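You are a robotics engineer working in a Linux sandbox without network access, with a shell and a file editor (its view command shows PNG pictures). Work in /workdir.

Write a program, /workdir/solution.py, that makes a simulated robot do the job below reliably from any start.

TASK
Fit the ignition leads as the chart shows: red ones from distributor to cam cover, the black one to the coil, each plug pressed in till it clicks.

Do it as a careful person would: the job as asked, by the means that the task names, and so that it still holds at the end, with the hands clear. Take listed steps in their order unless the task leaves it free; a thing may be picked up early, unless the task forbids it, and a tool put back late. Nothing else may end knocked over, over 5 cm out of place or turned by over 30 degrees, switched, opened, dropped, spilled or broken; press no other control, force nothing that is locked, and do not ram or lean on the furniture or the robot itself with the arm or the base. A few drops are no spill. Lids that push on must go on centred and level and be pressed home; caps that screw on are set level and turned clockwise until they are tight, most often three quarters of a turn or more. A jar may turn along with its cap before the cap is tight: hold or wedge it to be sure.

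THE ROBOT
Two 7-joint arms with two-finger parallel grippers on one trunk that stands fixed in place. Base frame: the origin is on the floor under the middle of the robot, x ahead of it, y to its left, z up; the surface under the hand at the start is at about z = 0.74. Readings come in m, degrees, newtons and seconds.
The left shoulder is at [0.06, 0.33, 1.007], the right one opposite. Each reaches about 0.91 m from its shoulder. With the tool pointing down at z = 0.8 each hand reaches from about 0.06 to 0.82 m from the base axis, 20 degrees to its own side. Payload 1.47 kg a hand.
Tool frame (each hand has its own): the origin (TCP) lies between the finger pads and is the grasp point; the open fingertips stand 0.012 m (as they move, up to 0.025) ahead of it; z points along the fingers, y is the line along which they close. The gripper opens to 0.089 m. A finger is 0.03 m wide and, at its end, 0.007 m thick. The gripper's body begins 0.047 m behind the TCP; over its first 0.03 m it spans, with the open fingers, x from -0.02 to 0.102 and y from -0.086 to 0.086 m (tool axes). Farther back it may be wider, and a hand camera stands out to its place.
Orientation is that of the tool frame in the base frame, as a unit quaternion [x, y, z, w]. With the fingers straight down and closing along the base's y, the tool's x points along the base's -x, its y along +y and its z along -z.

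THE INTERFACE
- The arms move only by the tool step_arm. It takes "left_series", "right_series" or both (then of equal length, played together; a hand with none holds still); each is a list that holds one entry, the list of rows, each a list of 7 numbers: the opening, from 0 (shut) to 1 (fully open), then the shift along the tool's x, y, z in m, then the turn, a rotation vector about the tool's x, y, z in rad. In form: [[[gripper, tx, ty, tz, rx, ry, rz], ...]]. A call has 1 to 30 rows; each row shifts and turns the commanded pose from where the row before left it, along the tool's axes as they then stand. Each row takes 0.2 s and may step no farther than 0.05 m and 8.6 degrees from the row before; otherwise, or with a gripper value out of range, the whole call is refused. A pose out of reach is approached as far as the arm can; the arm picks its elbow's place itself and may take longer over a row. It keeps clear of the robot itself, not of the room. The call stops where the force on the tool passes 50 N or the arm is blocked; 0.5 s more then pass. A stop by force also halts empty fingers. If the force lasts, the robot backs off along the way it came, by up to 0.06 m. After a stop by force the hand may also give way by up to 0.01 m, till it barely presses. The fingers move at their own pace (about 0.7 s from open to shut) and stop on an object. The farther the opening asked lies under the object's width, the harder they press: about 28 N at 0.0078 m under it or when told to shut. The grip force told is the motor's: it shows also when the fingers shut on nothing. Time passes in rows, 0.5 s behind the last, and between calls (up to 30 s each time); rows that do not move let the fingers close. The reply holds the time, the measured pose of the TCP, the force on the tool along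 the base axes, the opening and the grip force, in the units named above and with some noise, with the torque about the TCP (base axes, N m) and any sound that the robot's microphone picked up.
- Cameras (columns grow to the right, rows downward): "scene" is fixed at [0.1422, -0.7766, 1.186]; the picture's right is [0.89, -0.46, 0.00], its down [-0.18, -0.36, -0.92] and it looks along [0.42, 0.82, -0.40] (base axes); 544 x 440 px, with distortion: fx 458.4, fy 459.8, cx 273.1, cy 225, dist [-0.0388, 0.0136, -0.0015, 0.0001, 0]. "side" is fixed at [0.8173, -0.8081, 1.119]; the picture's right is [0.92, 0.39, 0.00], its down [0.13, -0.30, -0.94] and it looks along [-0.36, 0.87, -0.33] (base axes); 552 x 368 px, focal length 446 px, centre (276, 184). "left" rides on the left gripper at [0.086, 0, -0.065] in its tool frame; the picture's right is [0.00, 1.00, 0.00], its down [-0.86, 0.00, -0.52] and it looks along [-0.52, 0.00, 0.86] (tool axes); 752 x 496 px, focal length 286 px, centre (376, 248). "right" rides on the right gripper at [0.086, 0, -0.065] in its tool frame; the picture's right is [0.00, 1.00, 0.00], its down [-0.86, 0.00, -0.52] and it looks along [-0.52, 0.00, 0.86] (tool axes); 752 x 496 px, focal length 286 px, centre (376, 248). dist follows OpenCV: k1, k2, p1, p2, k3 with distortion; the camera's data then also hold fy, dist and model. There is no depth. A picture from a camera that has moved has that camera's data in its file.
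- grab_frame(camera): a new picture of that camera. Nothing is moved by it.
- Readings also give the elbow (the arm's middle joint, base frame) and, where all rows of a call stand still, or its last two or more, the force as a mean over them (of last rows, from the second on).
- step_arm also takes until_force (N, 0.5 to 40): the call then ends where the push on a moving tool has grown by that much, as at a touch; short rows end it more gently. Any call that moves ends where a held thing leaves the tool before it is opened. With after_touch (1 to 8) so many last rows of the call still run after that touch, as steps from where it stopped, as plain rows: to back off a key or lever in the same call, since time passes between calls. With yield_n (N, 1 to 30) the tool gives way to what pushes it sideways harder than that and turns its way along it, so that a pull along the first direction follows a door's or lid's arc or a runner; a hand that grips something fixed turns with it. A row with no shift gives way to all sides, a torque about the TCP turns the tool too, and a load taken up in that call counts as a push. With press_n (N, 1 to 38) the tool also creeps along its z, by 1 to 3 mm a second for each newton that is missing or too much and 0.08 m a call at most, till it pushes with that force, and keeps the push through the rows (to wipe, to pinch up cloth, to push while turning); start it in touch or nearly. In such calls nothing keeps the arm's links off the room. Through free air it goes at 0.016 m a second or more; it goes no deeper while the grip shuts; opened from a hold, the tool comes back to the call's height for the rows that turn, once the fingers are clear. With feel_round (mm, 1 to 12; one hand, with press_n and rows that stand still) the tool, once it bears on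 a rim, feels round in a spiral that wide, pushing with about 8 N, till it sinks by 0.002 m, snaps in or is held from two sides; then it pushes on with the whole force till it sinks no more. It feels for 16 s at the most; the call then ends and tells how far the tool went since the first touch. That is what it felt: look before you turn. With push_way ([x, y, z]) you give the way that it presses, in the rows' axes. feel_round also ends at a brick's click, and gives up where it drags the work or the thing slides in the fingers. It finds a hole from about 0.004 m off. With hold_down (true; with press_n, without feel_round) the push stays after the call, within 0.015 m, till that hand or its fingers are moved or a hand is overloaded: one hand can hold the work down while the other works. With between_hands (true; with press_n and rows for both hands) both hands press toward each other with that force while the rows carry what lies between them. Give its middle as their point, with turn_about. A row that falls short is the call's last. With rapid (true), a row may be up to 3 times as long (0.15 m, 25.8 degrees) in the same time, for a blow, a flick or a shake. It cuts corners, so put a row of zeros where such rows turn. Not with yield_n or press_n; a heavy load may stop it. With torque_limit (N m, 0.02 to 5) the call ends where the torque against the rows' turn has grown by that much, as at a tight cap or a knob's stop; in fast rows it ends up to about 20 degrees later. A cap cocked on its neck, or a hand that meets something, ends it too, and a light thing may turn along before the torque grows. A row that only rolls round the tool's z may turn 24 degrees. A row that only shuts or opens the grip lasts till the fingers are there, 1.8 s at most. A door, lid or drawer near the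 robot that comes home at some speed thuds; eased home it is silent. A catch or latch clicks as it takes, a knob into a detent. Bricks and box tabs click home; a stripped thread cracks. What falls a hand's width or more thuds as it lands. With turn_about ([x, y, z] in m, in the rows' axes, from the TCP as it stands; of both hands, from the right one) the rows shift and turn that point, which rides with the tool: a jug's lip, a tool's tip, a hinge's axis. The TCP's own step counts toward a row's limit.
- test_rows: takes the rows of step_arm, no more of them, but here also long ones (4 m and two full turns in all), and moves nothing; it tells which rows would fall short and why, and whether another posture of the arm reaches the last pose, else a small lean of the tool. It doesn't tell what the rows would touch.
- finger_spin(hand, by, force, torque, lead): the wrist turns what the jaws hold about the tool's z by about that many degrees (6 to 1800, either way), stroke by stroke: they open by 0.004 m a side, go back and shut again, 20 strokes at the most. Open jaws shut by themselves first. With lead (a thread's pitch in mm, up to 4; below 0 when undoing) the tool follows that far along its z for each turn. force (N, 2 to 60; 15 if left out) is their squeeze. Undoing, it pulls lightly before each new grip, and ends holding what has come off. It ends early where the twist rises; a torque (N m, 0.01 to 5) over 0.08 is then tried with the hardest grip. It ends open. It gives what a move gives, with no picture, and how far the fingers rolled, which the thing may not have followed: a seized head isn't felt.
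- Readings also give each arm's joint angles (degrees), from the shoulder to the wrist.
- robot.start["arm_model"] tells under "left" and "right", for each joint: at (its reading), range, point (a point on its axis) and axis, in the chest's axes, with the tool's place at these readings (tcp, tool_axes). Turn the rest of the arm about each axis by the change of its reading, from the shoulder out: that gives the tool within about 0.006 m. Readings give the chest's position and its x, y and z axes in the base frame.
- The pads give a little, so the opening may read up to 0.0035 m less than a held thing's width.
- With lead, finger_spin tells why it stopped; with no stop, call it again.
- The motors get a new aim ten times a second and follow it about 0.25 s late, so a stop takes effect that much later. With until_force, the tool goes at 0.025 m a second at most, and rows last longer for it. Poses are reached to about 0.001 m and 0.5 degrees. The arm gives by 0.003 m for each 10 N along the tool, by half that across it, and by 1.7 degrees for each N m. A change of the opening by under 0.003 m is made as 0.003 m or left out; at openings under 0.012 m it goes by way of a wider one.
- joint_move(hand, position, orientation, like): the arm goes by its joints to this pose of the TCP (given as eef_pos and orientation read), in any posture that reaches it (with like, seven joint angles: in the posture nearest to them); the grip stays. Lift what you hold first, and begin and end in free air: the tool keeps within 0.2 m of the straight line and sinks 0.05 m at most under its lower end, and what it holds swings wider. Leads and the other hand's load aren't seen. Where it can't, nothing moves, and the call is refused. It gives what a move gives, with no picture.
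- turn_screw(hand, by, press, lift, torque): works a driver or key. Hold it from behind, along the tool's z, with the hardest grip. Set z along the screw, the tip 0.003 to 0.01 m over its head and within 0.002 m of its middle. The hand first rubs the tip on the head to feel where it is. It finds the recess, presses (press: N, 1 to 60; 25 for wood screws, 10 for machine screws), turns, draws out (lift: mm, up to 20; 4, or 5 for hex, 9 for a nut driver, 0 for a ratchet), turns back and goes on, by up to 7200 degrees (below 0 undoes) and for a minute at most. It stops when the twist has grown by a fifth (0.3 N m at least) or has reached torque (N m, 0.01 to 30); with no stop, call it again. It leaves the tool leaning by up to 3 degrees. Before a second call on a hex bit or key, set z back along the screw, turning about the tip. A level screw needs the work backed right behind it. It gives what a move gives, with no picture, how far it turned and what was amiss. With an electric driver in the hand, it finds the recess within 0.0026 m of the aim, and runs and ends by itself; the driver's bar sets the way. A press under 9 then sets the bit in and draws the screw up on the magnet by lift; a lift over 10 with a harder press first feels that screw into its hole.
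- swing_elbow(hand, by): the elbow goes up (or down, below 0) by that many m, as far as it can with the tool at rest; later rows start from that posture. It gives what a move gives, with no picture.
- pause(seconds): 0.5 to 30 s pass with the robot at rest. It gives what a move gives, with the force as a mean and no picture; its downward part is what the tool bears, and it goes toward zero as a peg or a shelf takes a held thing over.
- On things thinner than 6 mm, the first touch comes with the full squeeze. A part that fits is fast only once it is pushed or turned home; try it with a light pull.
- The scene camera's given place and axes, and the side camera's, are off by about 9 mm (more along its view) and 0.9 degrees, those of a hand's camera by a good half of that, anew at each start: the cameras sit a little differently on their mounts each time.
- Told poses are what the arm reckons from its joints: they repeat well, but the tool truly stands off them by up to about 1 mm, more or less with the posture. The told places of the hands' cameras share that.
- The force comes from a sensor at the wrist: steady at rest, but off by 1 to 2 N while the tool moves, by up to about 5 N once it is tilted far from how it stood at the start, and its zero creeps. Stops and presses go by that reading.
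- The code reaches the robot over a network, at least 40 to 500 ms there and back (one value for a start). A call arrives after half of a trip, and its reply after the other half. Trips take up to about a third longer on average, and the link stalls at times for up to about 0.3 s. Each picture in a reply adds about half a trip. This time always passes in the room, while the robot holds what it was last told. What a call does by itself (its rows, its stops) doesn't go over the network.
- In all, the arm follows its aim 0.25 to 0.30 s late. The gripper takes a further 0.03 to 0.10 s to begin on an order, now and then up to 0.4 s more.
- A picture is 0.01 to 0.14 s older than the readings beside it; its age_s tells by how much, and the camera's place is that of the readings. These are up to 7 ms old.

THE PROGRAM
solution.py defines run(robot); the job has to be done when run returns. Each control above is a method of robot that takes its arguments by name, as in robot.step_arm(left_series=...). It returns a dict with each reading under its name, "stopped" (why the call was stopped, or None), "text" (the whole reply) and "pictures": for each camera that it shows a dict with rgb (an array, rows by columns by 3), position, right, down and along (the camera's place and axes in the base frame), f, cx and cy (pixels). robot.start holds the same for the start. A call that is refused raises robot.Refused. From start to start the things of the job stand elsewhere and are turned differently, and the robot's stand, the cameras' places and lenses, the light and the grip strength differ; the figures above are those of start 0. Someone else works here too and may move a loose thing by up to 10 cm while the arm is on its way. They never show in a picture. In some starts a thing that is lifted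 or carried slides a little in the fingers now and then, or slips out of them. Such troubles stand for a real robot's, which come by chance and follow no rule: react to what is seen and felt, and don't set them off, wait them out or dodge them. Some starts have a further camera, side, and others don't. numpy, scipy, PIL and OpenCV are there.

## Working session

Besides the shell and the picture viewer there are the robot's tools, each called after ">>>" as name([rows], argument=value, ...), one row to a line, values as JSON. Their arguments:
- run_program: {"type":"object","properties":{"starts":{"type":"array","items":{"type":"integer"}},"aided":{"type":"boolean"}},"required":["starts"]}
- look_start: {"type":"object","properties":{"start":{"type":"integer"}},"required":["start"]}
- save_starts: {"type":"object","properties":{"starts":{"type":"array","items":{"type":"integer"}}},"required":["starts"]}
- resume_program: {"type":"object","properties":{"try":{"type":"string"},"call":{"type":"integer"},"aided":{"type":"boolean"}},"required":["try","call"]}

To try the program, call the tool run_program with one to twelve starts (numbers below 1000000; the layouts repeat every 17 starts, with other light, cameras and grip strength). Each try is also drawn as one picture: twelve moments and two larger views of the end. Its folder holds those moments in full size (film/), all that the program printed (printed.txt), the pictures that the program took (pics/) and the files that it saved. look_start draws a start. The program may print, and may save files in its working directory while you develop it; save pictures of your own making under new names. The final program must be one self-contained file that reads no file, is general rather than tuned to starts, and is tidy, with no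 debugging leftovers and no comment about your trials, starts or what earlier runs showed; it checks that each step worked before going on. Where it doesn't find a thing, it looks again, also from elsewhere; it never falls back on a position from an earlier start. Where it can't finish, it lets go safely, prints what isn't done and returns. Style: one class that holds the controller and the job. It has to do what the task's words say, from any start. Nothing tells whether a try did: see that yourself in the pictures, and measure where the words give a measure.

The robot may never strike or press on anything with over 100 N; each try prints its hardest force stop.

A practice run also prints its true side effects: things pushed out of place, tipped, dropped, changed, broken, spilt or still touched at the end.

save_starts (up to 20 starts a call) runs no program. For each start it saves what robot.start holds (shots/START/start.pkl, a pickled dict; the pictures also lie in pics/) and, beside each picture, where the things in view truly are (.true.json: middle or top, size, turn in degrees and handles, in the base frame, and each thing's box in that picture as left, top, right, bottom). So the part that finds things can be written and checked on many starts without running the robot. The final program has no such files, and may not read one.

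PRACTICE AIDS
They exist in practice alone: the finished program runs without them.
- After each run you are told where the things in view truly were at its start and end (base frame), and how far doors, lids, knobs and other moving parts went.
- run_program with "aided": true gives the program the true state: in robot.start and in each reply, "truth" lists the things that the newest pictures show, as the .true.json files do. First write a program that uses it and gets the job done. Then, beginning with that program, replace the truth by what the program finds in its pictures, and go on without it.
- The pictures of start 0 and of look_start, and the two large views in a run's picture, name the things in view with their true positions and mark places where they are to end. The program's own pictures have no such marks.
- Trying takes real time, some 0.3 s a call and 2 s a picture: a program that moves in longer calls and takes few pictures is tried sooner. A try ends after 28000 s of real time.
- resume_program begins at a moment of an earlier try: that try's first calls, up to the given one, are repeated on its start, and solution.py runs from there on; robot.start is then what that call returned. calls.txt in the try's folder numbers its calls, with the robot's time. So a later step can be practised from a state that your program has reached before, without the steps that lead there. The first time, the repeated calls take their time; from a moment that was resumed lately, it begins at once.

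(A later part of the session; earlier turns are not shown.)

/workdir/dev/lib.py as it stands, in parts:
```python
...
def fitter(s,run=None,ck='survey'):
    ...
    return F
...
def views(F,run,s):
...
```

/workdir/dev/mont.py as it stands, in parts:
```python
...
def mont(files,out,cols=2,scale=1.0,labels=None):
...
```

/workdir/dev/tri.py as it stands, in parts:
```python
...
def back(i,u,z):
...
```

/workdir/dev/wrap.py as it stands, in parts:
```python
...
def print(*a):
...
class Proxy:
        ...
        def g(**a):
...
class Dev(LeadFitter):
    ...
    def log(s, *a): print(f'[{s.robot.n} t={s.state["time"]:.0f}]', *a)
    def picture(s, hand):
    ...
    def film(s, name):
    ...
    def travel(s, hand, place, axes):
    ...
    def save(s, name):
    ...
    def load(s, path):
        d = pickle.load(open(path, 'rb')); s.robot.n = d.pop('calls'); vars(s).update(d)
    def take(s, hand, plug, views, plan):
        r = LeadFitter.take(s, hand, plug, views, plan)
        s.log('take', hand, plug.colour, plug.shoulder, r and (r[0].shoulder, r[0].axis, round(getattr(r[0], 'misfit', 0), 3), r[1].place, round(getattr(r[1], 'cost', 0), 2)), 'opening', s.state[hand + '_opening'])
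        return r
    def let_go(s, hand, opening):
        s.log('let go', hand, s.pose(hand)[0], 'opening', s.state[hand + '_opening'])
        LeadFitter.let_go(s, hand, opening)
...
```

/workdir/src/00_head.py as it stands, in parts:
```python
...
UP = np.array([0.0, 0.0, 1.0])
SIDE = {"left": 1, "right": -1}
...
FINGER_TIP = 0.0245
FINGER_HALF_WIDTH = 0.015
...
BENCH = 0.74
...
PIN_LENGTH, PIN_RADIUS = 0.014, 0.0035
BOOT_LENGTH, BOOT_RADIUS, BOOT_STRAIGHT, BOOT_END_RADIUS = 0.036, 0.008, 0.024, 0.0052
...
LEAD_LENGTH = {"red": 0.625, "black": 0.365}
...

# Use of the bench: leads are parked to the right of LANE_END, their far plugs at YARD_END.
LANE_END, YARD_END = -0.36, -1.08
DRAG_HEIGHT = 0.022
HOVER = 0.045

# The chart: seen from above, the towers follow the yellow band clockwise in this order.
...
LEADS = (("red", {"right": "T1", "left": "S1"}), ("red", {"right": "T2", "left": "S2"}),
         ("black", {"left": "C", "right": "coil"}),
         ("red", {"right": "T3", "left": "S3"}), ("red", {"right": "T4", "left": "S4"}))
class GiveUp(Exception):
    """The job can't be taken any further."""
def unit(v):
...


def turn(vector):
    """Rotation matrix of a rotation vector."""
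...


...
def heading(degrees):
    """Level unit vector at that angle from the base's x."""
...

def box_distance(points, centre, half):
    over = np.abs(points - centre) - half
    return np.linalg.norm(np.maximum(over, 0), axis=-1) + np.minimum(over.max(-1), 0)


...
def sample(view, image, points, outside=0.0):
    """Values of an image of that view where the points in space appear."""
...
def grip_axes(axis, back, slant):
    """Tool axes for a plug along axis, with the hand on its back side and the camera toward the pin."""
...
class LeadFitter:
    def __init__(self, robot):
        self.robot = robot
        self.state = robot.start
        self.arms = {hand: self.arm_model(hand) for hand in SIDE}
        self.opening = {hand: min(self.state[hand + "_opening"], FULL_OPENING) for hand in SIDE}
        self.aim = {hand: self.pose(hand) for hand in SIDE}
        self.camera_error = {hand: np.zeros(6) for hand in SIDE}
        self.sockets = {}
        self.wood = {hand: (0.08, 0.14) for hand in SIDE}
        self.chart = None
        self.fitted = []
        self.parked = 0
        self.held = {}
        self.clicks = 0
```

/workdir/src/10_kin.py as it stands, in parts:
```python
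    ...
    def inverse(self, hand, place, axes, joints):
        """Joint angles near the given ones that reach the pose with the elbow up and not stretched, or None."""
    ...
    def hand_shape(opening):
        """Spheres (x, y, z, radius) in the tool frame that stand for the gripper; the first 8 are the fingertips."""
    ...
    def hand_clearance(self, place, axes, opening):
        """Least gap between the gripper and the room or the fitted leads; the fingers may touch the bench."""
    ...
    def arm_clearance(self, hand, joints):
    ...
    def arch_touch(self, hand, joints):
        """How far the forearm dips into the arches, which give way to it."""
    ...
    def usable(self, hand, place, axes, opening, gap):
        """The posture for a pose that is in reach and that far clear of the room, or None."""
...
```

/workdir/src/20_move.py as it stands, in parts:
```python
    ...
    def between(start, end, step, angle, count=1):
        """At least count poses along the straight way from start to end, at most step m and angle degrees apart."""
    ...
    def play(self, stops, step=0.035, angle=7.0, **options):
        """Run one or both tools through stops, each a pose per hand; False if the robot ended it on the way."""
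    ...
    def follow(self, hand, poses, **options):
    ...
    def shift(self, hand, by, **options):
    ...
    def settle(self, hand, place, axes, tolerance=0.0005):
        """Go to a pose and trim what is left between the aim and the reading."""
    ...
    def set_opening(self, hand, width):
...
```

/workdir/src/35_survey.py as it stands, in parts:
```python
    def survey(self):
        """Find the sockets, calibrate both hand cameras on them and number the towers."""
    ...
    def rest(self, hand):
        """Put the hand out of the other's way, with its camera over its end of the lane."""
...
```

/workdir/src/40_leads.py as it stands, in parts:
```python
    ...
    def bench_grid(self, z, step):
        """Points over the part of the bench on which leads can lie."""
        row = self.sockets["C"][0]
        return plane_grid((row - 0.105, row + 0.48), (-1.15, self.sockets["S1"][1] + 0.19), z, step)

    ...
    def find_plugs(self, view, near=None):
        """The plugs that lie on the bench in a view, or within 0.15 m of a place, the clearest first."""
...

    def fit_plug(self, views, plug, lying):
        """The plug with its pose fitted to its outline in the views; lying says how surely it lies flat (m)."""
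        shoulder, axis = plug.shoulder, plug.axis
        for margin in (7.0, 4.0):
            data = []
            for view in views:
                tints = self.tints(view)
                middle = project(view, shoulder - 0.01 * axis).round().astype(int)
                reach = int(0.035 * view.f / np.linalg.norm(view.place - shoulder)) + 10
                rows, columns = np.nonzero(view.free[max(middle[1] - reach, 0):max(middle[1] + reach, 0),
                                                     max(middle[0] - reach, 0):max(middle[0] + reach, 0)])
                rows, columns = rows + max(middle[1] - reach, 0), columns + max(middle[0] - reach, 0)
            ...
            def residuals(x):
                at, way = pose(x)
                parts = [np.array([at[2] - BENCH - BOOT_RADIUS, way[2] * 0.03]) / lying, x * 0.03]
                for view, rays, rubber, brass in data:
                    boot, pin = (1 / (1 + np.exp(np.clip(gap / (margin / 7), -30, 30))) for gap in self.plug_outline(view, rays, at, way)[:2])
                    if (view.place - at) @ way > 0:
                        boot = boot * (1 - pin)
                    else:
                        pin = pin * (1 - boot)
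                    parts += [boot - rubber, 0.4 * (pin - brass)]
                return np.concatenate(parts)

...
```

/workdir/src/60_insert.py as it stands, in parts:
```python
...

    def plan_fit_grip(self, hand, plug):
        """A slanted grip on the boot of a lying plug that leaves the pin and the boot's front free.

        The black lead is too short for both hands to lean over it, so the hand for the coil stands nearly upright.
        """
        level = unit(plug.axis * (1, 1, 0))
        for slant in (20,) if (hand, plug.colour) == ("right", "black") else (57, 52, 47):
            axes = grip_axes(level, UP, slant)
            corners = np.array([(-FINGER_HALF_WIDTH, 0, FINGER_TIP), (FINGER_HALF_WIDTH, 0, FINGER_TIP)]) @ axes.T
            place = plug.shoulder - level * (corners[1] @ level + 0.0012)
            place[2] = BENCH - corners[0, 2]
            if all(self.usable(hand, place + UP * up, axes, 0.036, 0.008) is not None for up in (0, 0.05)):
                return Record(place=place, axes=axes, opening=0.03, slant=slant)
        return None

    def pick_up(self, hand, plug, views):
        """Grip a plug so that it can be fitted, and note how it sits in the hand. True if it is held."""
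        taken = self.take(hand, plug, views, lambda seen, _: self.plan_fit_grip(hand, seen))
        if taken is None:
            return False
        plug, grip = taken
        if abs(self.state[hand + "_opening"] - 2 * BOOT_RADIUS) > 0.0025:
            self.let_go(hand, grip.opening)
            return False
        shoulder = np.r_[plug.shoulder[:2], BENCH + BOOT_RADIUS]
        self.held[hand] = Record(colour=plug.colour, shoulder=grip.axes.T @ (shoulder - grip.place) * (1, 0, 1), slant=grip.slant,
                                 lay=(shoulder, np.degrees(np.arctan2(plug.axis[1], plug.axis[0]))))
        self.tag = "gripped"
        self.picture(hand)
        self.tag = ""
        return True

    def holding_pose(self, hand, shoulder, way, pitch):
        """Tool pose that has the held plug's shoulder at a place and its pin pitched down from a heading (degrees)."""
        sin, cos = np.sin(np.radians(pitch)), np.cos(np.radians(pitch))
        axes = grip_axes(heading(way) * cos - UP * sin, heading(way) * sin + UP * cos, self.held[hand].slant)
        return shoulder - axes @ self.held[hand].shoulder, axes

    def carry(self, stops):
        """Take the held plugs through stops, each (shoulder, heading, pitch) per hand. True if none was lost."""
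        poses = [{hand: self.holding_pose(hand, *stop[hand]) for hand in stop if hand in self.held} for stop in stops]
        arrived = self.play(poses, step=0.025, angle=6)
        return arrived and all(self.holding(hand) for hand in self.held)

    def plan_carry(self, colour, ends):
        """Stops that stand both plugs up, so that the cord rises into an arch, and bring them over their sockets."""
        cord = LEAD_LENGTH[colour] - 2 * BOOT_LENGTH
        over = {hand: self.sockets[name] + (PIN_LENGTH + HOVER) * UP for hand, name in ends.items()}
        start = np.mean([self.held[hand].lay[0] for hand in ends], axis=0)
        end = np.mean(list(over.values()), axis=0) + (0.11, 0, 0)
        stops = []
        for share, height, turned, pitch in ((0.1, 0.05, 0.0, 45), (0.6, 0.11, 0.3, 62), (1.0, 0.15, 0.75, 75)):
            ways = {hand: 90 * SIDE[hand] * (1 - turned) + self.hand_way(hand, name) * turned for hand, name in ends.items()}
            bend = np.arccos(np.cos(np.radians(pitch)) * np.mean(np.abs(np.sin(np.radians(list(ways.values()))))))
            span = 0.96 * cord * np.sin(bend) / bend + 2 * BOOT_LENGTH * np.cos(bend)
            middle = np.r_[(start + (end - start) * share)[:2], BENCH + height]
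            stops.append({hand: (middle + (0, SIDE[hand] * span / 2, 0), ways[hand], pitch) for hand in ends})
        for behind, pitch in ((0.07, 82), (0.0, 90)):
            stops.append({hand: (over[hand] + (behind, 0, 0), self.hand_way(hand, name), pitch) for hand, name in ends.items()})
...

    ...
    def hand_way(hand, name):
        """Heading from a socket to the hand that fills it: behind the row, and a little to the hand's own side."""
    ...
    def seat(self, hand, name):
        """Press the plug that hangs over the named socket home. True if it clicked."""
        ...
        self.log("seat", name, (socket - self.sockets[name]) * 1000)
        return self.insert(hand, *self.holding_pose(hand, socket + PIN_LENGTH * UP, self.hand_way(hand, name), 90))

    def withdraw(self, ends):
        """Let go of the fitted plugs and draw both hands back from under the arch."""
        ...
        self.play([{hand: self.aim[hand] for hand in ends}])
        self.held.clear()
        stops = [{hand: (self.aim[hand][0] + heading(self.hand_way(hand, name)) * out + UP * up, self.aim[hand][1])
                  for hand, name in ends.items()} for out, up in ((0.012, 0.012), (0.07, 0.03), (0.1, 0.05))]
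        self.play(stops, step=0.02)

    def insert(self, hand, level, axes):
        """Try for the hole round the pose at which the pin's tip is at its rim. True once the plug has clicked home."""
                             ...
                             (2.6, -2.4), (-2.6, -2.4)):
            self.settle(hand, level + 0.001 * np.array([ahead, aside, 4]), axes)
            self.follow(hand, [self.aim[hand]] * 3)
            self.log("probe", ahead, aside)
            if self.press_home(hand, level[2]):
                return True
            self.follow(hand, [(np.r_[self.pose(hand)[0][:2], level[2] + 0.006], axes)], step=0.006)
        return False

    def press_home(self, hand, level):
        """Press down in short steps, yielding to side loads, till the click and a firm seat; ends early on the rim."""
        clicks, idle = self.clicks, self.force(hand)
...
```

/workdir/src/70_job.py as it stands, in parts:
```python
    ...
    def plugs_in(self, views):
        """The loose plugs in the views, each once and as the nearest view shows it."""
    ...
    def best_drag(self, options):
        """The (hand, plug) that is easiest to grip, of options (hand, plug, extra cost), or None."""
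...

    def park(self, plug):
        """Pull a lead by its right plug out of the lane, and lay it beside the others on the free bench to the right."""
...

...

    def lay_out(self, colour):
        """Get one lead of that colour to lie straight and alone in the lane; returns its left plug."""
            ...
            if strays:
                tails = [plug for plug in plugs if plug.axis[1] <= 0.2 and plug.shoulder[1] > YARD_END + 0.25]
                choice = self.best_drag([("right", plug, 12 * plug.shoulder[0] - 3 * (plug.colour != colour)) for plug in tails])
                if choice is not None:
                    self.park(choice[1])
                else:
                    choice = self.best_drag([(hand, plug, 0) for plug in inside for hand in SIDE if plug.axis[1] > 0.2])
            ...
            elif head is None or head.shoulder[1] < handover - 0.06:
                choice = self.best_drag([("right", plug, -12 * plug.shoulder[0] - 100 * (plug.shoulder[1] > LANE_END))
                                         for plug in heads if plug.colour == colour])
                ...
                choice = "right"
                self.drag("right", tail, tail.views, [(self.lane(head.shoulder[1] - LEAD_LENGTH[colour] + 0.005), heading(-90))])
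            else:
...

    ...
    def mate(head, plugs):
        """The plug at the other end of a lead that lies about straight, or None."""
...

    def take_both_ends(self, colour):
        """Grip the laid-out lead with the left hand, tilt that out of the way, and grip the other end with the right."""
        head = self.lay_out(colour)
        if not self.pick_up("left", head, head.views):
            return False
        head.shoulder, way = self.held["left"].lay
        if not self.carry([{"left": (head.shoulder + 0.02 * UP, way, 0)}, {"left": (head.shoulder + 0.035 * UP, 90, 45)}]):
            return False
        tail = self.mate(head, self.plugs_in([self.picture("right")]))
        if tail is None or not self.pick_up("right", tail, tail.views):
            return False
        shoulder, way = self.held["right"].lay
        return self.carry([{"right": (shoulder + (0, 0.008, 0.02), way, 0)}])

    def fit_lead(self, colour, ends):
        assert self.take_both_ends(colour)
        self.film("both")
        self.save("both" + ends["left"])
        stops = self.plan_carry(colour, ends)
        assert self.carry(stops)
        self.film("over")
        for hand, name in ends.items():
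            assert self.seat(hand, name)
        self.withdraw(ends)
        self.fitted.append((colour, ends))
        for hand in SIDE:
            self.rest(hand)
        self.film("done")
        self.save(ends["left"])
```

View /workdir/v/a.png

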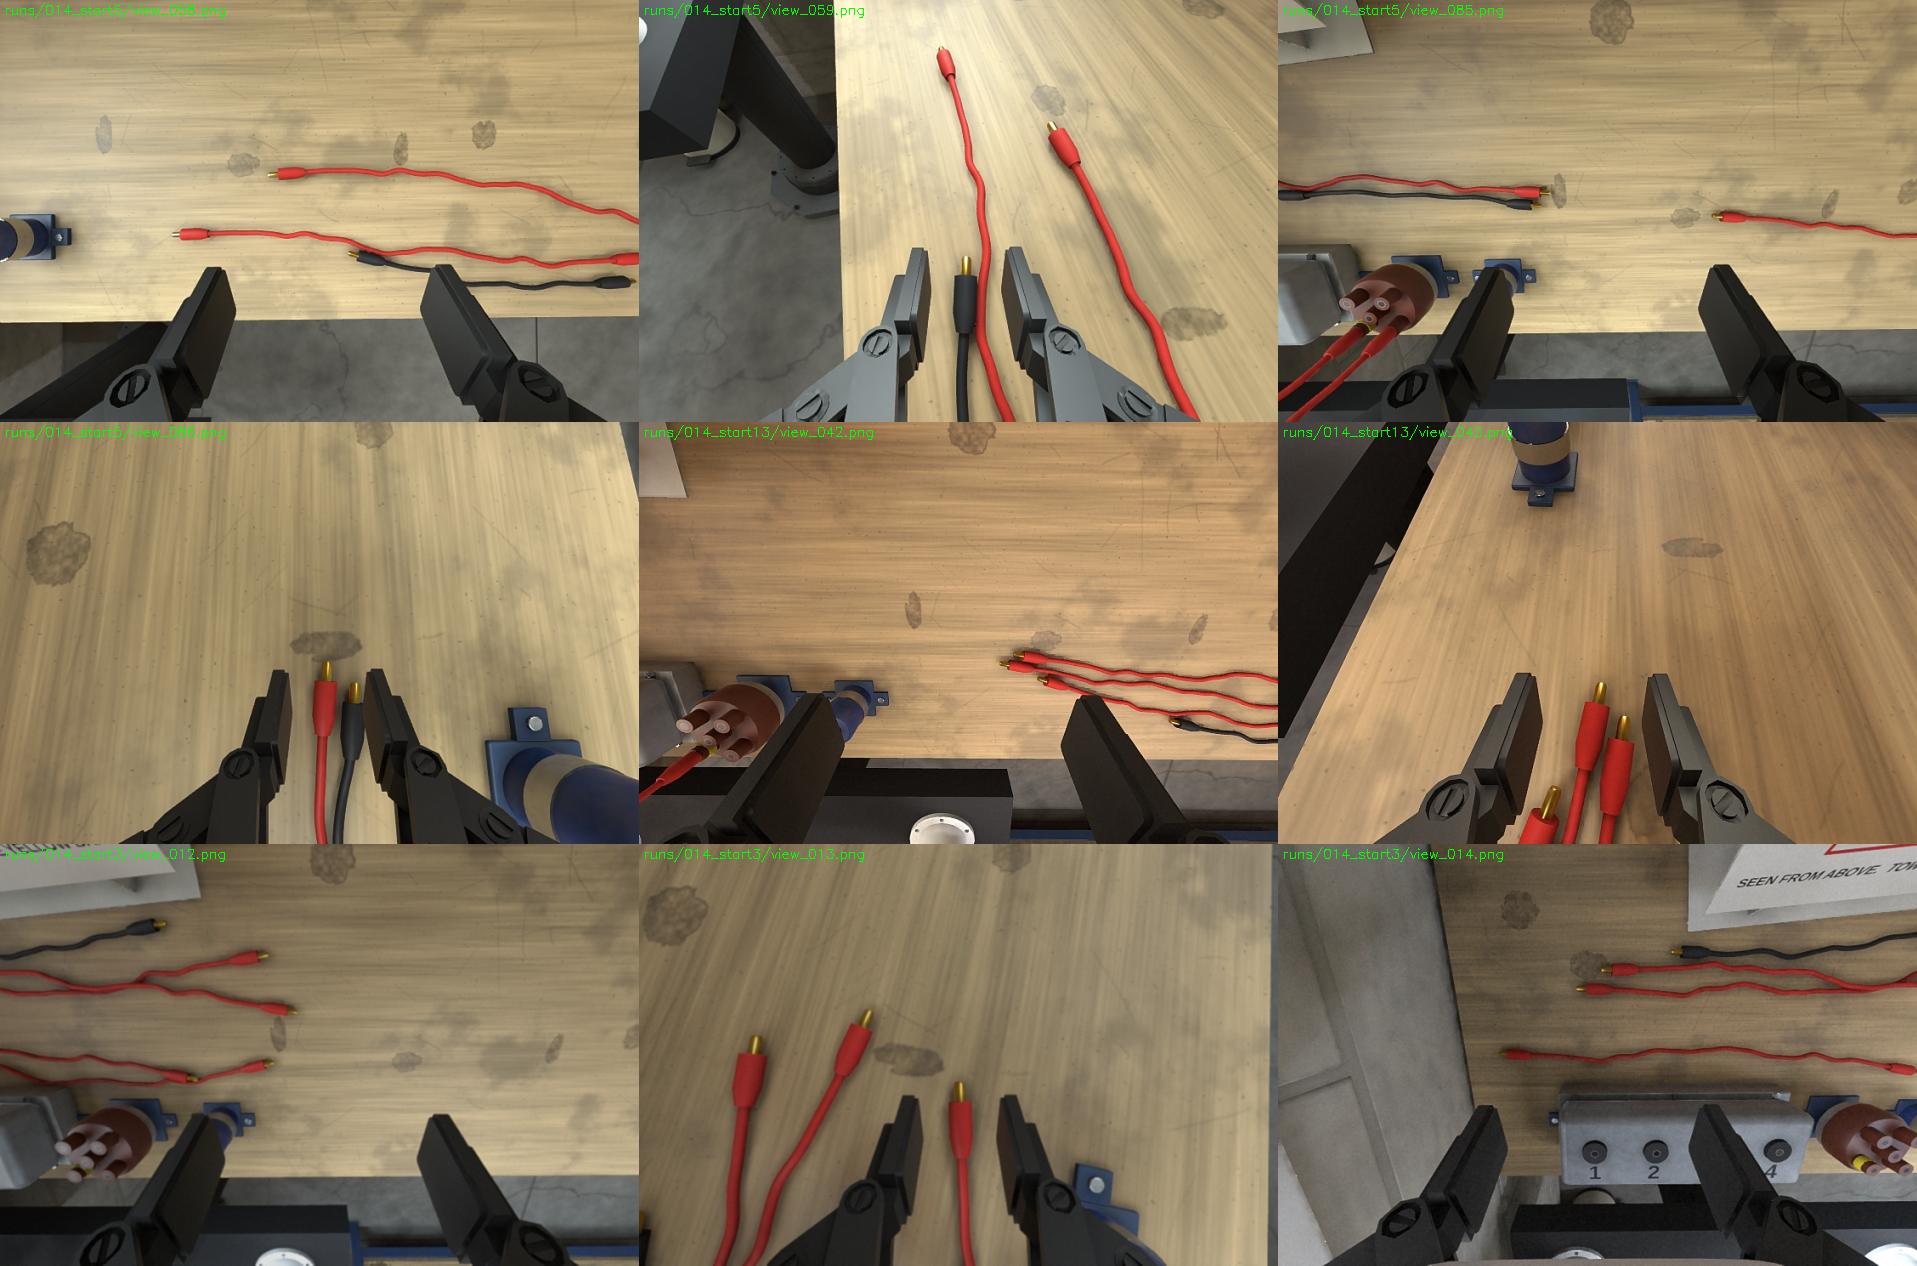

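```bash
cd /workdir; cp -r src v/src_014; python3 - <<'EOF'
import re
p='src/00_head.py'; s=open(p).read()
s=s.replace('''# Use of the bench: leads are parked to the right of LANE_END, their far plugs at YARD_END.
LANE_END, YARD_END = -0.36, -1.08
DRAG_HEIGHT = 0.022
HOVER = 0.045
''','''# Use of the bench: leads wait in the yard, to the right of LANE_END, with their near plugs between these two y.
LANE_END = -0.36
YARD_DEPTHS = (-0.54, -0.41)
DRAG_HEIGHT = 0.022
HOVER = 0.045
LOOK_OPENING = 0.04

# Grips for dragging: distance behind the shoulder, opening, height of the fingertips, slants, yaws and cost.
# The later ones are for crowded plugs: they pass over a cord beside the boot, or take the pin.
DRAG_GRIPS = ((0.014, 0.027, 0.0, (40, 20, 0, 55), (0, -20, 20, -40, 40), 0.0),
              (0.022, 0.027, 0.0, (40, 20, 0, 55), (0, -20, 20, -40, 40), 0.2),
              (0.012, 0.021, 0.0, (40, 20, 0, 55), (0,), 0.5),
              (-0.005, 0.024, 0.0, (0,), (0,), 0.3),
              (0.012, 0.024, 0.0072, (0,), (0,), 0.4),
              (-0.005, 0.024, 0.0072, (0,), (0,), 0.6),
              (0.028, 0.024, 0.0072, (0,), (0,), 0.7),
              (-0.018, 0.0125, 0.0, (0,), (0,), 0.6),
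              (-0.018, 0.0125, 0.0072, (0,), (0,), 0.9))
''')
s=s.replace("        self.parked = 0\n","        self.misses = []\n        self.trail = []\n")
s=s.replace('''def box_distance(''','''def bearing(way):
    return np.degrees(np.arctan2(way[1], way[0]))


def dip(way):
    """Angle by which a unit vector points down."""
    return -np.degrees(np.arcsin(way[2]))


def box_distance(''')
open(p,'w').write(s)
p='src/40_leads.py'; s=open(p).read()
s=s.replace('''    def fit_plug(self, views, plug, lying):
        """The plug with its pose fitted to its outline in the views; lying says how surely it lies flat (m)."""
        shoulder, axis = plug.shoulder, plug.axis
        for margin in (7.0, 4.0):''','''    def fit_plug(self, views, plug):
        """The plug with its pose fitted to its outline in the views; with only one view it is taken to lie flat."""
        shoulder, axis = plug.shoulder, plug.axis
        leeway = (0.0001, 0.0001) if len(views) == 1 else (0.0007, 0.01)
        for margin in (7.0, 4.0) if len(views) == 1 else (12.0, 7.0, 4.0):''')
s=s.replace("way[2] * 0.03]) / lying,","way[2] * 0.03]) / leeway,")
s=s.replace("(-1.15, self.sockets","(-1.25, self.sockets")
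open(p,'w').write(s)
EOF
cat > src/50_drag.py <<'EOF'

    # ------------------------------------------------------------------ gripping and dragging on the bench

    def neighbours(self, views, plug):
        """The spots (n, 3) round a plug, 1 mm apart, that other leads cover, at the height of cord, pin or boot."""
        level = unit(plug.axis * (1, 1, 0))
        along, across = np.mgrid[-60:46, -45:46] * 0.001
        grid = np.r_[plug.shoulder[:2], BENCH + 0.007] + along[..., None] * level + across[..., None] * np.cross(UP, level)
        own = np.interp(along, (-0.06, -BOOT_LENGTH, -BOOT_STRAIGHT, 0.002, 0.003, PIN_LENGTH + 0.002, PIN_LENGTH + 0.003),
                        (0.009, 0.006, BOOT_RADIUS, BOOT_RADIUS, PIN_RADIUS, PIN_RADIUS, -0.003))
        heights = np.zeros_like(along)
        for view in views:
            tints = self.tints(view)
            other = np.abs(across) > own + 0.0012 + 0.004 * np.linalg.norm(view.place - plug.shoulder)
            rubber = np.maximum(tints["red"], tints["black"])
            for tint, width, height in ((rubber, 3, 0.007), (tints["brass"], 3, 0.0115), (rubber, 11, 0.016)):
                covered = ((sample(view, tint * view.free, grid) > 0.6) & other).astype(np.uint8)
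                covered = cv2.morphologyEx(covered, cv2.MORPH_OPEN, cv2.getStructuringElement(cv2.MORPH_ELLIPSE, (width, width)))
                heights = np.maximum(heights, covered * height)
        grid[..., 2] = BENCH + heights
        return grid[heights > 0]

    @staticmethod
    def crowding(spots, place, axes, opening):
        """Cost of a grip whose fingers would land on some of the spots or shut on them."""
        local = np.abs((spots - place) @ axes - (0, 0, FINGER_TIP - 0.03))
        area = np.sum((local < (FINGER_HALF_WIDTH + 0.001, opening / 2 + 0.0075, 0.0295)).all(1))
        return 3 * (1 - np.exp(-area / 25)) + area / 200

    def regret(self, place, axes):
        """Cost of a grip for being near, or like, those that have failed."""
        return sum((np.linalg.norm(place - at) < 0.04) * 0.5 + (np.linalg.norm(place - at) < 0.006 and np.trace(axes.T @ tool) > 2.8) * 2
                   for at, tool in self.misses)

    def plan_drag_grip(self, hand, plug, views, goal=None):
        """The best grip for moving a lead by that plug, or None; with goal, one that also serves there."""
        grips, level, spots = [], unit(plug.axis * (1, 1, 0)), self.neighbours(views, plug)
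        for behind, narrow, lift, slants, yaws, price in DRAG_GRIPS:
            for slant, yaw, roll, flip in itertools.product(slants, yaws, (0,) if lift else (0, -10, 10, -20, 20), (1, -1)):
                way = flip * turn(UP * np.radians(yaw)) @ level
                axes = turn(way * np.radians(roll)) @ grip_axes(way, UP, slant)
                opening, across = narrow + 0.0004 * abs(yaw), np.cross(UP, way)
                place = plug.shoulder - behind * level - way * 0.009 * slant / 55 - across * (axes[:, 2] @ across) * 0.02
                place[2] = BENCH + lift - (self.hand_shape(opening)[:8, :3] @ axes[2]).min()
                cost = price + abs(slant - 40) / 60 + (yaw / 30) ** 2 + abs(roll) / 12 + (flip < 0) * 0.8
                cost += self.crowding(spots, place, axes, opening) + self.regret(place, axes)
                grips.append(Record(place=place, axes=axes, opening=opening, lift=lift, cost=cost))
        best = None
        for grip in sorted(grips, key=lambda grip: grip.cost):
            if best is not None and grip.cost > best.cost:
                break
            joints = self.usable(hand, grip.place, grip.axes, grip.opening, 0.005)
            if joints is None:
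                continue
            grip.cost += 25 * self.arch_touch(hand, joints)
            poses = [(grip.place + 0.05 * UP, grip.axes, LOOK_OPENING, 0.004)]
            if goal is not None:
                poses.append((*self.carried(grip, plug, *goal), grip.opening, 0.01))
            if (best is None or grip.cost < best.cost) and all(self.usable(hand, *pose) is not None for pose in poses):
                best = grip
        return best

    @staticmethod
    def carried(grip, plug, shoulder, axis, lift=0.0):
        """Tool pose at which that grip has moved the plug over the bench to a new place and direction."""
        spin = turn(UP * np.radians(bearing(axis) - bearing(plug.axis)))
        place = np.r_[shoulder[:2], plug.shoulder[2] + lift] + spin @ (grip.place - plug.shoulder)
        return place, spin @ grip.axes

    def approach(self, hand, plug, plan):
        """Bring the open hand over a plug and look at it again from there. Returns plug and grip, or None."""
        grip = plan(plug)
        for _ in range(3):
            if grip is None:
                return None
            self.set_opening(hand, max(LOOK_OPENING, grip.opening))
            seen = None
            if self.travel(hand, grip.place + 0.05 * UP, grip.axes):
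                seen = self.find_again(self.picture(hand), plug)
            if seen is None:
                self.misses.append((grip.place, grip.axes))
                return None
            plug, last, grip = seen, grip, plan(seen)
            if grip is not None and np.linalg.norm(grip.place - last.place) < 0.04 and np.trace(grip.axes.T @ last.axes) > 2.4:
                return plug, grip
        return None

    def find_again(self, view, plug):
        """The same plug in a closer view, or None."""
        alike = [other for other in self.find_plugs(view, plug.shoulder) if other.colour == plug.colour and other.axis @ plug.axis > 0.5]
        if not alike:
            return None
        seen = self.fit_plug([view], min(alike, key=lambda other: np.linalg.norm(other.shoulder - plug.shoulder)))
        seen.views = [view]
        return seen

    def shut_on(self, hand, grip):
        """Lower the fingers on both sides of a plug till they touch, and shut them. True if they hold it."""
        self.opening[hand] = grip.opening
        self.follow(hand, [(grip.place + 0.035 * UP, grip.axes)], step=0.02)
        self.settle(hand, grip.place + 0.018 * UP, grip.axes)
        self.shift(hand, -0.022 * UP, step=0.003, until_force=3.5)
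        place = self.pose(hand)[0] + 0.0008 * UP
        if grip.lift:
            place[2] = max(place[2], grip.place[2])
        if place[2] < grip.place[2] + 0.0045:
            self.follow(hand, [(place, grip.axes)])
            self.set_opening(hand, 0.0)
            if self.holding(hand):
                grip.place = self.pose(hand)[0]
                return True
        self.misses.append((grip.place, grip.axes))
        self.let_go(hand, grip.opening)
        return False

    def let_go(self, hand, opening):
        self.set_opening(hand, opening)
        self.shift(hand, 0.05 * UP)

    def holding(self, hand):
        return self.state[hand + "_opening"] > 0.0025

    def drag(self, hand, plug, route, must_arrive=False):
        """Take a lead by a plug and pull it along a route of (place, direction)."""
        found = self.approach(hand, plug, lambda seen: self.plan_drag_grip(hand, seen, seen.views, route[-1] if must_arrive else None))
        if found is not None and self.shut_on(hand, found[1]):
            self.pull(hand, *found, route)

    def pull(self, hand, plug, grip, route):
        """Move a gripped plug along a route just over the bench, as far as the arm can follow, and set it down."""
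        poses, joints = [(grip.place + DRAG_HEIGHT * UP, grip.axes)], self.joints(hand)
        steps = []
        for pose in (self.carried(grip, plug, *stop, DRAG_HEIGHT) for stop in route):
            steps += self.between((steps or poses)[-1], pose, 0.025, 6)
        for place, axes in steps:
            place = self.pushed_clear(place, axes, grip.opening)
            joints = None if place is None else self.inverse(hand, place, axes, joints)
            if joints is None or self.arm_clearance(hand, joints) < 0:
                break
            poses.append((place, axes))
        if not self.follow(hand, poses, step=0.045, angle=8) or len(poses) < 3:
            self.misses.append((grip.place, grip.axes))
        self.shift(hand, (grip.place[2] + 0.003 - self.aim[hand][0][2]) * UP, step=0.006, until_force=4)
        self.let_go(hand, max(grip.opening + 0.004, 0.024))

    def pushed_clear(self, place, axes, opening):
        """The place, shifted across the lane as little as keeps the hand clear of the room, or None."""
        for aside in (0, 0.01, -0.01, 0.02, -0.02, 0.03, -0.03, 0.045, -0.045):
            if self.hand_clearance(place + (aside, 0, 0), axes, opening) > 0.007:
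                return place + (aside, 0, 0)
        return None
EOF
python3 - <<'EOF'
p='/workdir/src/60_insert.py'; s=open(p).read()
a=s.index('    def plan_fit_grip'); b=s.index('    def holding_pose')
s=s[:a]+'''    def plan_fit_grip(self, hand, plug):
        """A slanted grip on the boot of a lying plug that leaves the pin and the boot's front free, or None.

        The black lead is too short for both hands to lean over it, so the hand for the coil stands more upright.
        """
        level = unit(plug.axis * (1, 1, 0))
        for lean in (28, 20) if (hand, plug.colour) == ("right", "black") else (57, 52, 47):
            slant = min(lean + dip(plug.axis), 57)
            axes = grip_axes(plug.axis, UP, slant)
            low, front = np.array([(-FINGER_HALF_WIDTH, 0, FINGER_TIP), (FINGER_HALF_WIDTH, 0, FINGER_TIP)]) @ axes.T
            place = np.r_[plug.shoulder[:2], BENCH - low[2]]
            place -= level * ((place + front - plug.shoulder) @ plug.axis + 0.0012) / (level @ plug.axis)
            if all(self.usable(hand, place + UP * up, axes, LOOK_OPENING, 0.006) is not None for up in (0, 0.05)):
                return Record(place=place, axes=axes, opening=0.03, lift=0.0, slant=slant)
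        return None

    def measure_tilt(self, hand, plug):
        """The plug's pose from further views with the hand rolled about it: a springy cord can tip it onto its pin."""
        views, (place, axes) = list(plug.views), self.aim[hand]
        for roll in (-24, 24):
            spin = turn(plug.axis * np.radians(roll))
            pose = plug.shoulder + spin @ (place - plug.shoulder), spin @ axes
            if self.usable(hand, *pose, self.opening[hand], 0.01) is not None and self.follow(hand, [pose]):
                views.append(self.picture(hand))
        self.follow(hand, [(place, axes)])
        return self.fit_plug(views, plug)

    def pick_up(self, hand, plug):
        """Grip a plug so that it can be fitted, and note how it sits in the hand. True if it is held."""
        found = self.approach(hand, plug, lambda seen: self.plan_fit_grip(hand, seen))
        if found is None:
            return False
        plug = self.measure_tilt(hand, found[0])
        self.log("tilt", hand, plug.shoulder, round(dip(plug.axis), 1), round(plug.misfit, 3), "flat", found[0].shoulder)
        grip = self.plan_fit_grip(hand, plug)
        if grip is None or not self.shut_on(hand, grip):
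            return False
        if abs(self.state[hand + "_opening"] - 2 * BOOT_RADIUS) > 0.0025:
            self.let_go(hand, grip.opening)
            return False
        self.held[hand] = Record(colour=plug.colour, slant=grip.slant, lay=(plug.shoulder, bearing(plug.axis), dip(plug.axis)),
                                 shoulder=grip.axes.T @ (plug.shoulder - grip.place) * (1, 0, 1))
        self.tag = "gripped"
        self.picture(hand)
        self.tag = ""
        return True

'''+s[b:]
a=s.index('    def carry'); b=s.index('    def plan_carry')
s=s[:a]+'''    def move_plugs(self, stop):
        """Take the held plugs to a stop, which is (shoulder, heading, pitch) per hand. True if they got there."""
        poses = {hand: self.holding_pose(hand, *stop[hand]) for hand in stop if hand in self.held}
        return not poses or self.play([poses], step=0.025, angle=6)

    def carry(self, stops):
        """Take the held plugs through stops, and keep these as the way back. True if no plug was lost."""
        for stop in stops:
            if not self.move_plugs(stop) or not all(self.holding(hand) for hand in self.held):
                return False
            self.trail.append(stop)
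        return True

'''+s[b:]
s=s.replace('''        return self.insert(hand, *self.holding_pose(hand, socket + PIN_LENGTH * UP, self.hand_way(hand, name), 90))
''','''        way = self.hand_way(hand, name)
        return self.insert(hand, *self.holding_pose(hand, socket + PIN_LENGTH * UP, way, 90), way)
''')
s=s.replace("def insert(self, hand, level, axes):","def insert(self, hand, level, axes, way):")
s=s.replace("level + 0.001 * np.array([ahead, aside, 4]), axes)","level + 0.001 * (ahead * heading(way) + aside * heading(way + 90) + 4 * UP), axes)")
s=s.replace('''            if self.press_home(hand, level[2]):
                return True
            self.follow(hand, [(np.r_[self.pose(hand)[0][:2], level[2] + 0.006], axes)], step=0.006)
        return False
''','''            if self.press_home(hand, level[2]):
                return True
            self.follow(hand, [(np.r_[self.pose(hand)[0][:2], level[2] + 0.006], axes)], step=0.006)
            if not self.holding(hand):
                break
        return False
''')
s=s.replace("        self.held.clear()\n","        self.held.clear()\n        self.trail.clear()\n")
open(p,'w').write(s)

p='/workdir/src/70_job.py'; s=open(p).read()
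a=s.index('    def park'); b=s.index('    def lay_out')
s=s[:a]+'''    def yard_route(self, plug, others):
        """The way for a right plug that takes its lead out of the lane and lays it beside those in the yard.

        Each red lead goes less deep and farther back than the last, so that its near plug stands out; the black one lies behind all.
        """
        row, lane = self.sockets["C"][0], self.lane(0)[0]
        gate = np.array([np.clip(plug.shoulder[0], row + 0.1, row + 0.2), min(plug.shoulder[1], self.sockets["coil"][1]) - 0.15, 0])
        if plug.colour == "black":
            end = np.array([lane + 0.09, YARD_DEPTHS[1] - LEAD_LENGTH["black"] - 0.01, 0])
            return [(np.r_[max(gate[0], lane + 0.06), gate[1:]], heading(-85)), (end, heading(-90))]
        waiting = [other.shoulder[1] + 0.065 for other in others if other.colour == "red" and other.axis[1] > 0 and other.shoulder[1] < LANE_END]
        depth = np.clip(max(waiting, default=-1.0), *YARD_DEPTHS)
        end = np.array([max(row - 0.07, 0.27) + depth - YARD_DEPTHS[0], depth - LEAD_LENGTH["red"], 0])
        return [(gate, heading(-90)), ((gate + 3 * end) / 4 - (0.02, 0, 0), heading(-85)), (end, heading(-80))]

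    def advance(self, hand, plug, y):
        """Pull a lead by its left plug along the lane, up to y."""
        entry = np.clip(plug.shoulder[1] + 0.08, self.sockets["coil"][1] - 0.1, y)
        self.drag(hand, plug, [(self.lane(entry), heading(85)), (self.lane(y), heading(90))], must_arrive=hand == "left")

'''+s[b:]
s=s.replace('''                tails = [plug for plug in plugs if plug.axis[1] <= 0.2 and plug.shoulder[1] > YARD_END + 0.25]
                choice = self.best_drag([("right", plug, 12 * plug.shoulder[0] - 3 * (plug.colour != colour)) for plug in tails])
                if choice is not None:
                    self.park(choice[1])
''','''                tails = [plug for plug in plugs if plug.axis[1] <= 0.2 and plug.shoulder[1] > LANE_END - LEAD_LENGTH[plug.colour]
                         and any(stray.colour == plug.colour for stray in strays)]
                choice = self.best_drag([("right", plug, 12 * plug.shoulder[0] + 1.5 * (plug.colour == "black")) for plug in tails])
                if choice is not None:
                    self.drag(*choice, self.yard_route(choice[1], plugs))
''')
s=s.replace('''-12 * plug.shoulder[0] - 100 * (plug.shoulder[1] > LANE_END))''','''-12 * plug.shoulder[:2].sum() - 100 * (plug.shoulder[1] > LANE_END))''')
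s=s.replace('self.drag("right", tail, tail.views, [','self.drag("right", tail, [')
a=s.index('    def take_both_ends')
s=s[:a]+'''    def take_both_ends(self, colour):
        """Grip the laid-out lead with the left hand, tilt that out of the way, and grip the other end with the right."""
        head = self.lay_out(colour)
        if not self.pick_up("left", head):
            return False
        head.shoulder, way, pitch = self.held["left"].lay
        if not self.carry([{"left": (head.shoulder + 0.02 * UP, way, pitch)}, {"left": (head.shoulder + 0.035 * UP, 90, 45)}]):
            return False
        tail = self.mate(head, self.plugs_in([self.picture("right")]))
        if tail is None or not self.pick_up("right", tail):
            return False
        shoulder, way, pitch = self.held["right"].lay
        return self.carry([{**self.trail[-1], "right": (shoulder + (0, 0.008, 0.02), way, pitch)}])

    def fit_lead(self, colour, ends):
        """One try at a lead. True once both of its plugs have clicked home and the hands are away."""
        if not self.take_both_ends(colour):
            return False
        self.film("both")
        self.save("both" + ends["left"])
        if not self.carry(self.plan_carry(colour, ends)):
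            return False
        self.film("over")
        if not all(self.holding(hand) and self.seat(hand, name) for hand, name in ends.items()):
            return False
        self.withdraw(ends)
        self.fitted.append((colour, ends))
        self.misses.clear()
        for hand in SIDE:
            self.rest(hand)
        self.film("done")
        self.save(ends["left"])
        return True

    def put_down(self):
        """Take what the hands hold back the way that it came, out of its socket if need be, and lay it in the lane."""
        for stop in reversed(self.trail):
            for hand in [hand for hand in self.held if not self.holding(hand)]:
                del self.held[hand]
                self.shift(hand, 0.05 * (UP + heading(45 * SIDE[hand])))
                self.rest(hand)
            if "right" in self.held and "right" not in stop:
                self.lay_down("right")
            self.move_plugs(stop)
        self.trail.clear()
        for hand in list(self.held):
            self.lay_down(hand)

    def lay_down(self, hand):
        shoulder, way, pitch = self.held[hand].lay
        self.move_plugs({hand: (shoulder + 0.003 * UP, way, pitch)})
        del self.held[hand]
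        self.let_go(hand, 0.03)
        self.rest(hand)

    def work(self):
        for colour, ends in LEADS[len(self.fitted):]:
            for _ in range(6):
                if self.fit_lead(colour, ends):
                    break
                self.log("FAILED TRY", ends, list(self.held))
                self.film("failed")
                self.put_down()
                self.film("down")
            else:
                raise GiveUp(f"the {colour} lead would not go in")
'''
open(p,'w').write(s)

p='/workdir/dev/wrap.py'; s=open(p).read()
a=s.index('    def take(s'); b=s.index('    def let_go')
s=s[:a]+'''    def shut_on(s, hand, grip):
        want = grip.place.copy(); r = LeadFitter.shut_on(s, hand, grip)
        s.log('take', hand, r, want, 'dz', round((grip.place[2] - want[2]) * 1000, 1), 'open', round(grip.opening, 4), 'lift', grip.lift, 'lean', round(90 - dip(grip.axes[:, 2])), 'cost', round(float(getattr(grip, 'cost', 0)), 2), '->', s.state[hand + '_opening'])
        return r
    def approach(s, hand, plug, plan):
        r = LeadFitter.approach(s, hand, plug, plan)
        s.log('approach', hand, plug.colour, plug.shoulder[:2], r and f'moved {np.linalg.norm(r[0].shoulder - plug.shoulder) * 1000:.0f} misfit {r[0].misfit:.3f}')
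        return r
'''+s[b:]
s=s.replace("d = pickle.load(open(path, 'rb')); s.robot.n = d.pop('calls'); vars(s).update(d)","d = pickle.load(open(path, 'rb')); s.robot.n = d.pop('calls'); vars(s).update(d)")
open(p,'w').write(s)
EOF
cat > dev/m_a.py <<'EOF'
def run(robot):
    F = Dev(robot)
    try:
        if not F.stage:
            F.survey(); F.save('survey')
        F.work()
        print('ALL DONE')
    except Exception:
        print(traceback.format_exc())
EOF
./build.sh dev/m_a.py
cat > dev/t15.py <<'EOF'
exec(open('/workdir/dev/lib.py').read())
ims=[]
for s,n in [(5,58),(5,59),(5,85),(5,86),(13,42),(13,43),(3,12),(3,13)]:
    F=fitter(s,'014'); v=view(F,'014',s,n)
    for p in F.plugs_in([v])[:4]:
        if v.opening<0.06: p=F.find_again(v,p)
        t=time.time(); g=F.plan_drag_grip('right',p,[v]); t=time.time()-t
        sp=F.neighbours([v],p)
        if len(sp)==0 and n!=13: continue
        print(s,n,p.colour,p.shoulder,len(sp),g and (round(g.cost,2),g.opening,g.lift,round(90-dip(g.axes[:,2])),round((g.place-p.shoulder)@p.axis,3)),round(t,2))
        lv=unit(p.axis*(1,1,0)); ac=np.cross(UP,lv)
        a,b=np.mgrid[46:-60:-0.3333,45:-46:-0.3333]*0.001
        o=np.r_[p.shoulder[:2],BENCH+0.007]
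        im=np.ascontiguousarray(sample(v,v.rgb,o+a[...,None]*lv+b[...,None]*ac)[...,::-1].astype(np.uint8))
        px=lambda q:(int((45-(q-o)@ac*1000)*3),int((46-(q-o)@lv*1000)*3))
        for q in sp: cv2.circle(im,px(q),0,{7:(0,255,0),12:(255,255,0),11:(255,255,0),16:(255,0,0)}[int(round((q[2]-BENCH)*1000))],-1)
        if g:
            for sg in(-1,1):
                c=[px(g.place+g.axes@np.array([x,sg*y,FINGER_TIP])) for x,y in((-.015,g.opening/2),(.015,g.opening/2),(.015,g.opening/2+.007),(-.015,g.opening/2+.007))]
                cv2.polylines(im,[np.array(c)],True,(255,255,255) if not g.lift else (255,0,255),1)
        ims.append(im)
mont(ims,'/workdir/v/a.png',6,1)
EOF
python3 dev/t15.py
```

```text
1367 solution.py
5 58 black [ 0.4386 -0.6993  0.748 ] 633 (np.float64(1.07), 0.024, 0.0072, 0, np.float64(-0.012)) 0.07
5 58 black [ 0.4033 -1.0669  0.748 ] 874 (np.float64(0.0), 0.027, 0.0, 40, np.float64(-0.021)) 0.07
5 59 black [ 0.4397 -0.698   0.748 ] 661 (np.float64(1.07), 0.024, 0.0072, 0, np.float64(-0.012)) 0.07
5 59 red [ 0.5521 -0.5895  0.748 ] 16 (np.float64(0.0), 0.027, 0.0, 40, np.float64(-0.021)) 0.06
5 59 red [ 0.4703 -0.4581  0.748 ] 8 (np.float64(0.0), 0.027, 0.0, 40, np.float64(-0.021)) 0.05
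5 85 red [ 0.6139 -0.319   0.748 ] 618 (np.float64(1.27), 0.0125, 0.0, 0, np.float64(0.018)) 0.07
5 85 black [ 0.5926 -0.3009  0.748 ] 966 (np.float64(2.31), 0.035, 0.0, 44, np.float64(-0.026)) 0.08
5 86 red [ 0.613  -0.3184  0.748 ] 573 (np.float64(1.27), 0.0125, 0.0, 0, np.float64(0.018)) 0.07
5 86 black [ 0.5925 -0.3022  0.748 ] 910 (np.float64(1.27), 0.0125, 0.0, 0, np.float64(0.018)) 0.07
13 42 red [ 0.448  -0.4553  0.748 ] 1327 (np.float64(2.31), 0.035, 0.0, 44, np.float64(-0.026)) 0.08
13 42 red [ 0.4353 -0.4356  0.748 ] 816 (np.float64(1.27), 0.0125, 0.0, 0, np.float64(0.018)) 0.08
13 42 red [ 0.4053 -0.4916  0.748 ] 2043 (np.float64(1.07), 0.024, 0.0072, 0, np.float64(-0.012)) 0.09
13 42 black [ 0.3293 -0.7236  0.748 ] 831 (np.float64(0.2), 0.027, 0.0, 40, np.float64(-0.029)) 0.07
13 43 red [ 0.4481 -0.4546  0.748 ] 1198 (np.float64(2.31), 0.035, 0.0, 44, np.float64(-0.026)) 0.08
13 43 red [ 0.433  -0.4345  0.748 ] 761 (np.float64(1.27), 0.0125, 0.0, 0, np.float64(0.018)) 0.07
3 12 red [ 0.6705 -0.3229  0.748 ] 3 (np.float64(0.0), 0.027, 0.0, 40, np.float64(-0.021)) 0.06
3 12 black [ 0.7098 -0.1927  0.748 ] 50 (np.float64(0.0), 0.027, 0.0, 40, np.float64(-0.021)) 0.06
3 13 red [ 0.5198 -0.3226  0.748 ] 0 (np.float64(0.0), 0.027, 0.0, 40, np.float64(-0.021)) 0.06
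3 13 red [ 0.6008 -0.36    0.748 ] 0 (np.float64(0.0), 0.027, 0.0, 40, np.float64(-0.021)) 0.06
3 13 red [ 0.6725 -0.3248  0.748 ] 27 (np.float64(0.0), 0.027, 0.0, 40, np.float64(-0.021)) 0.06
```

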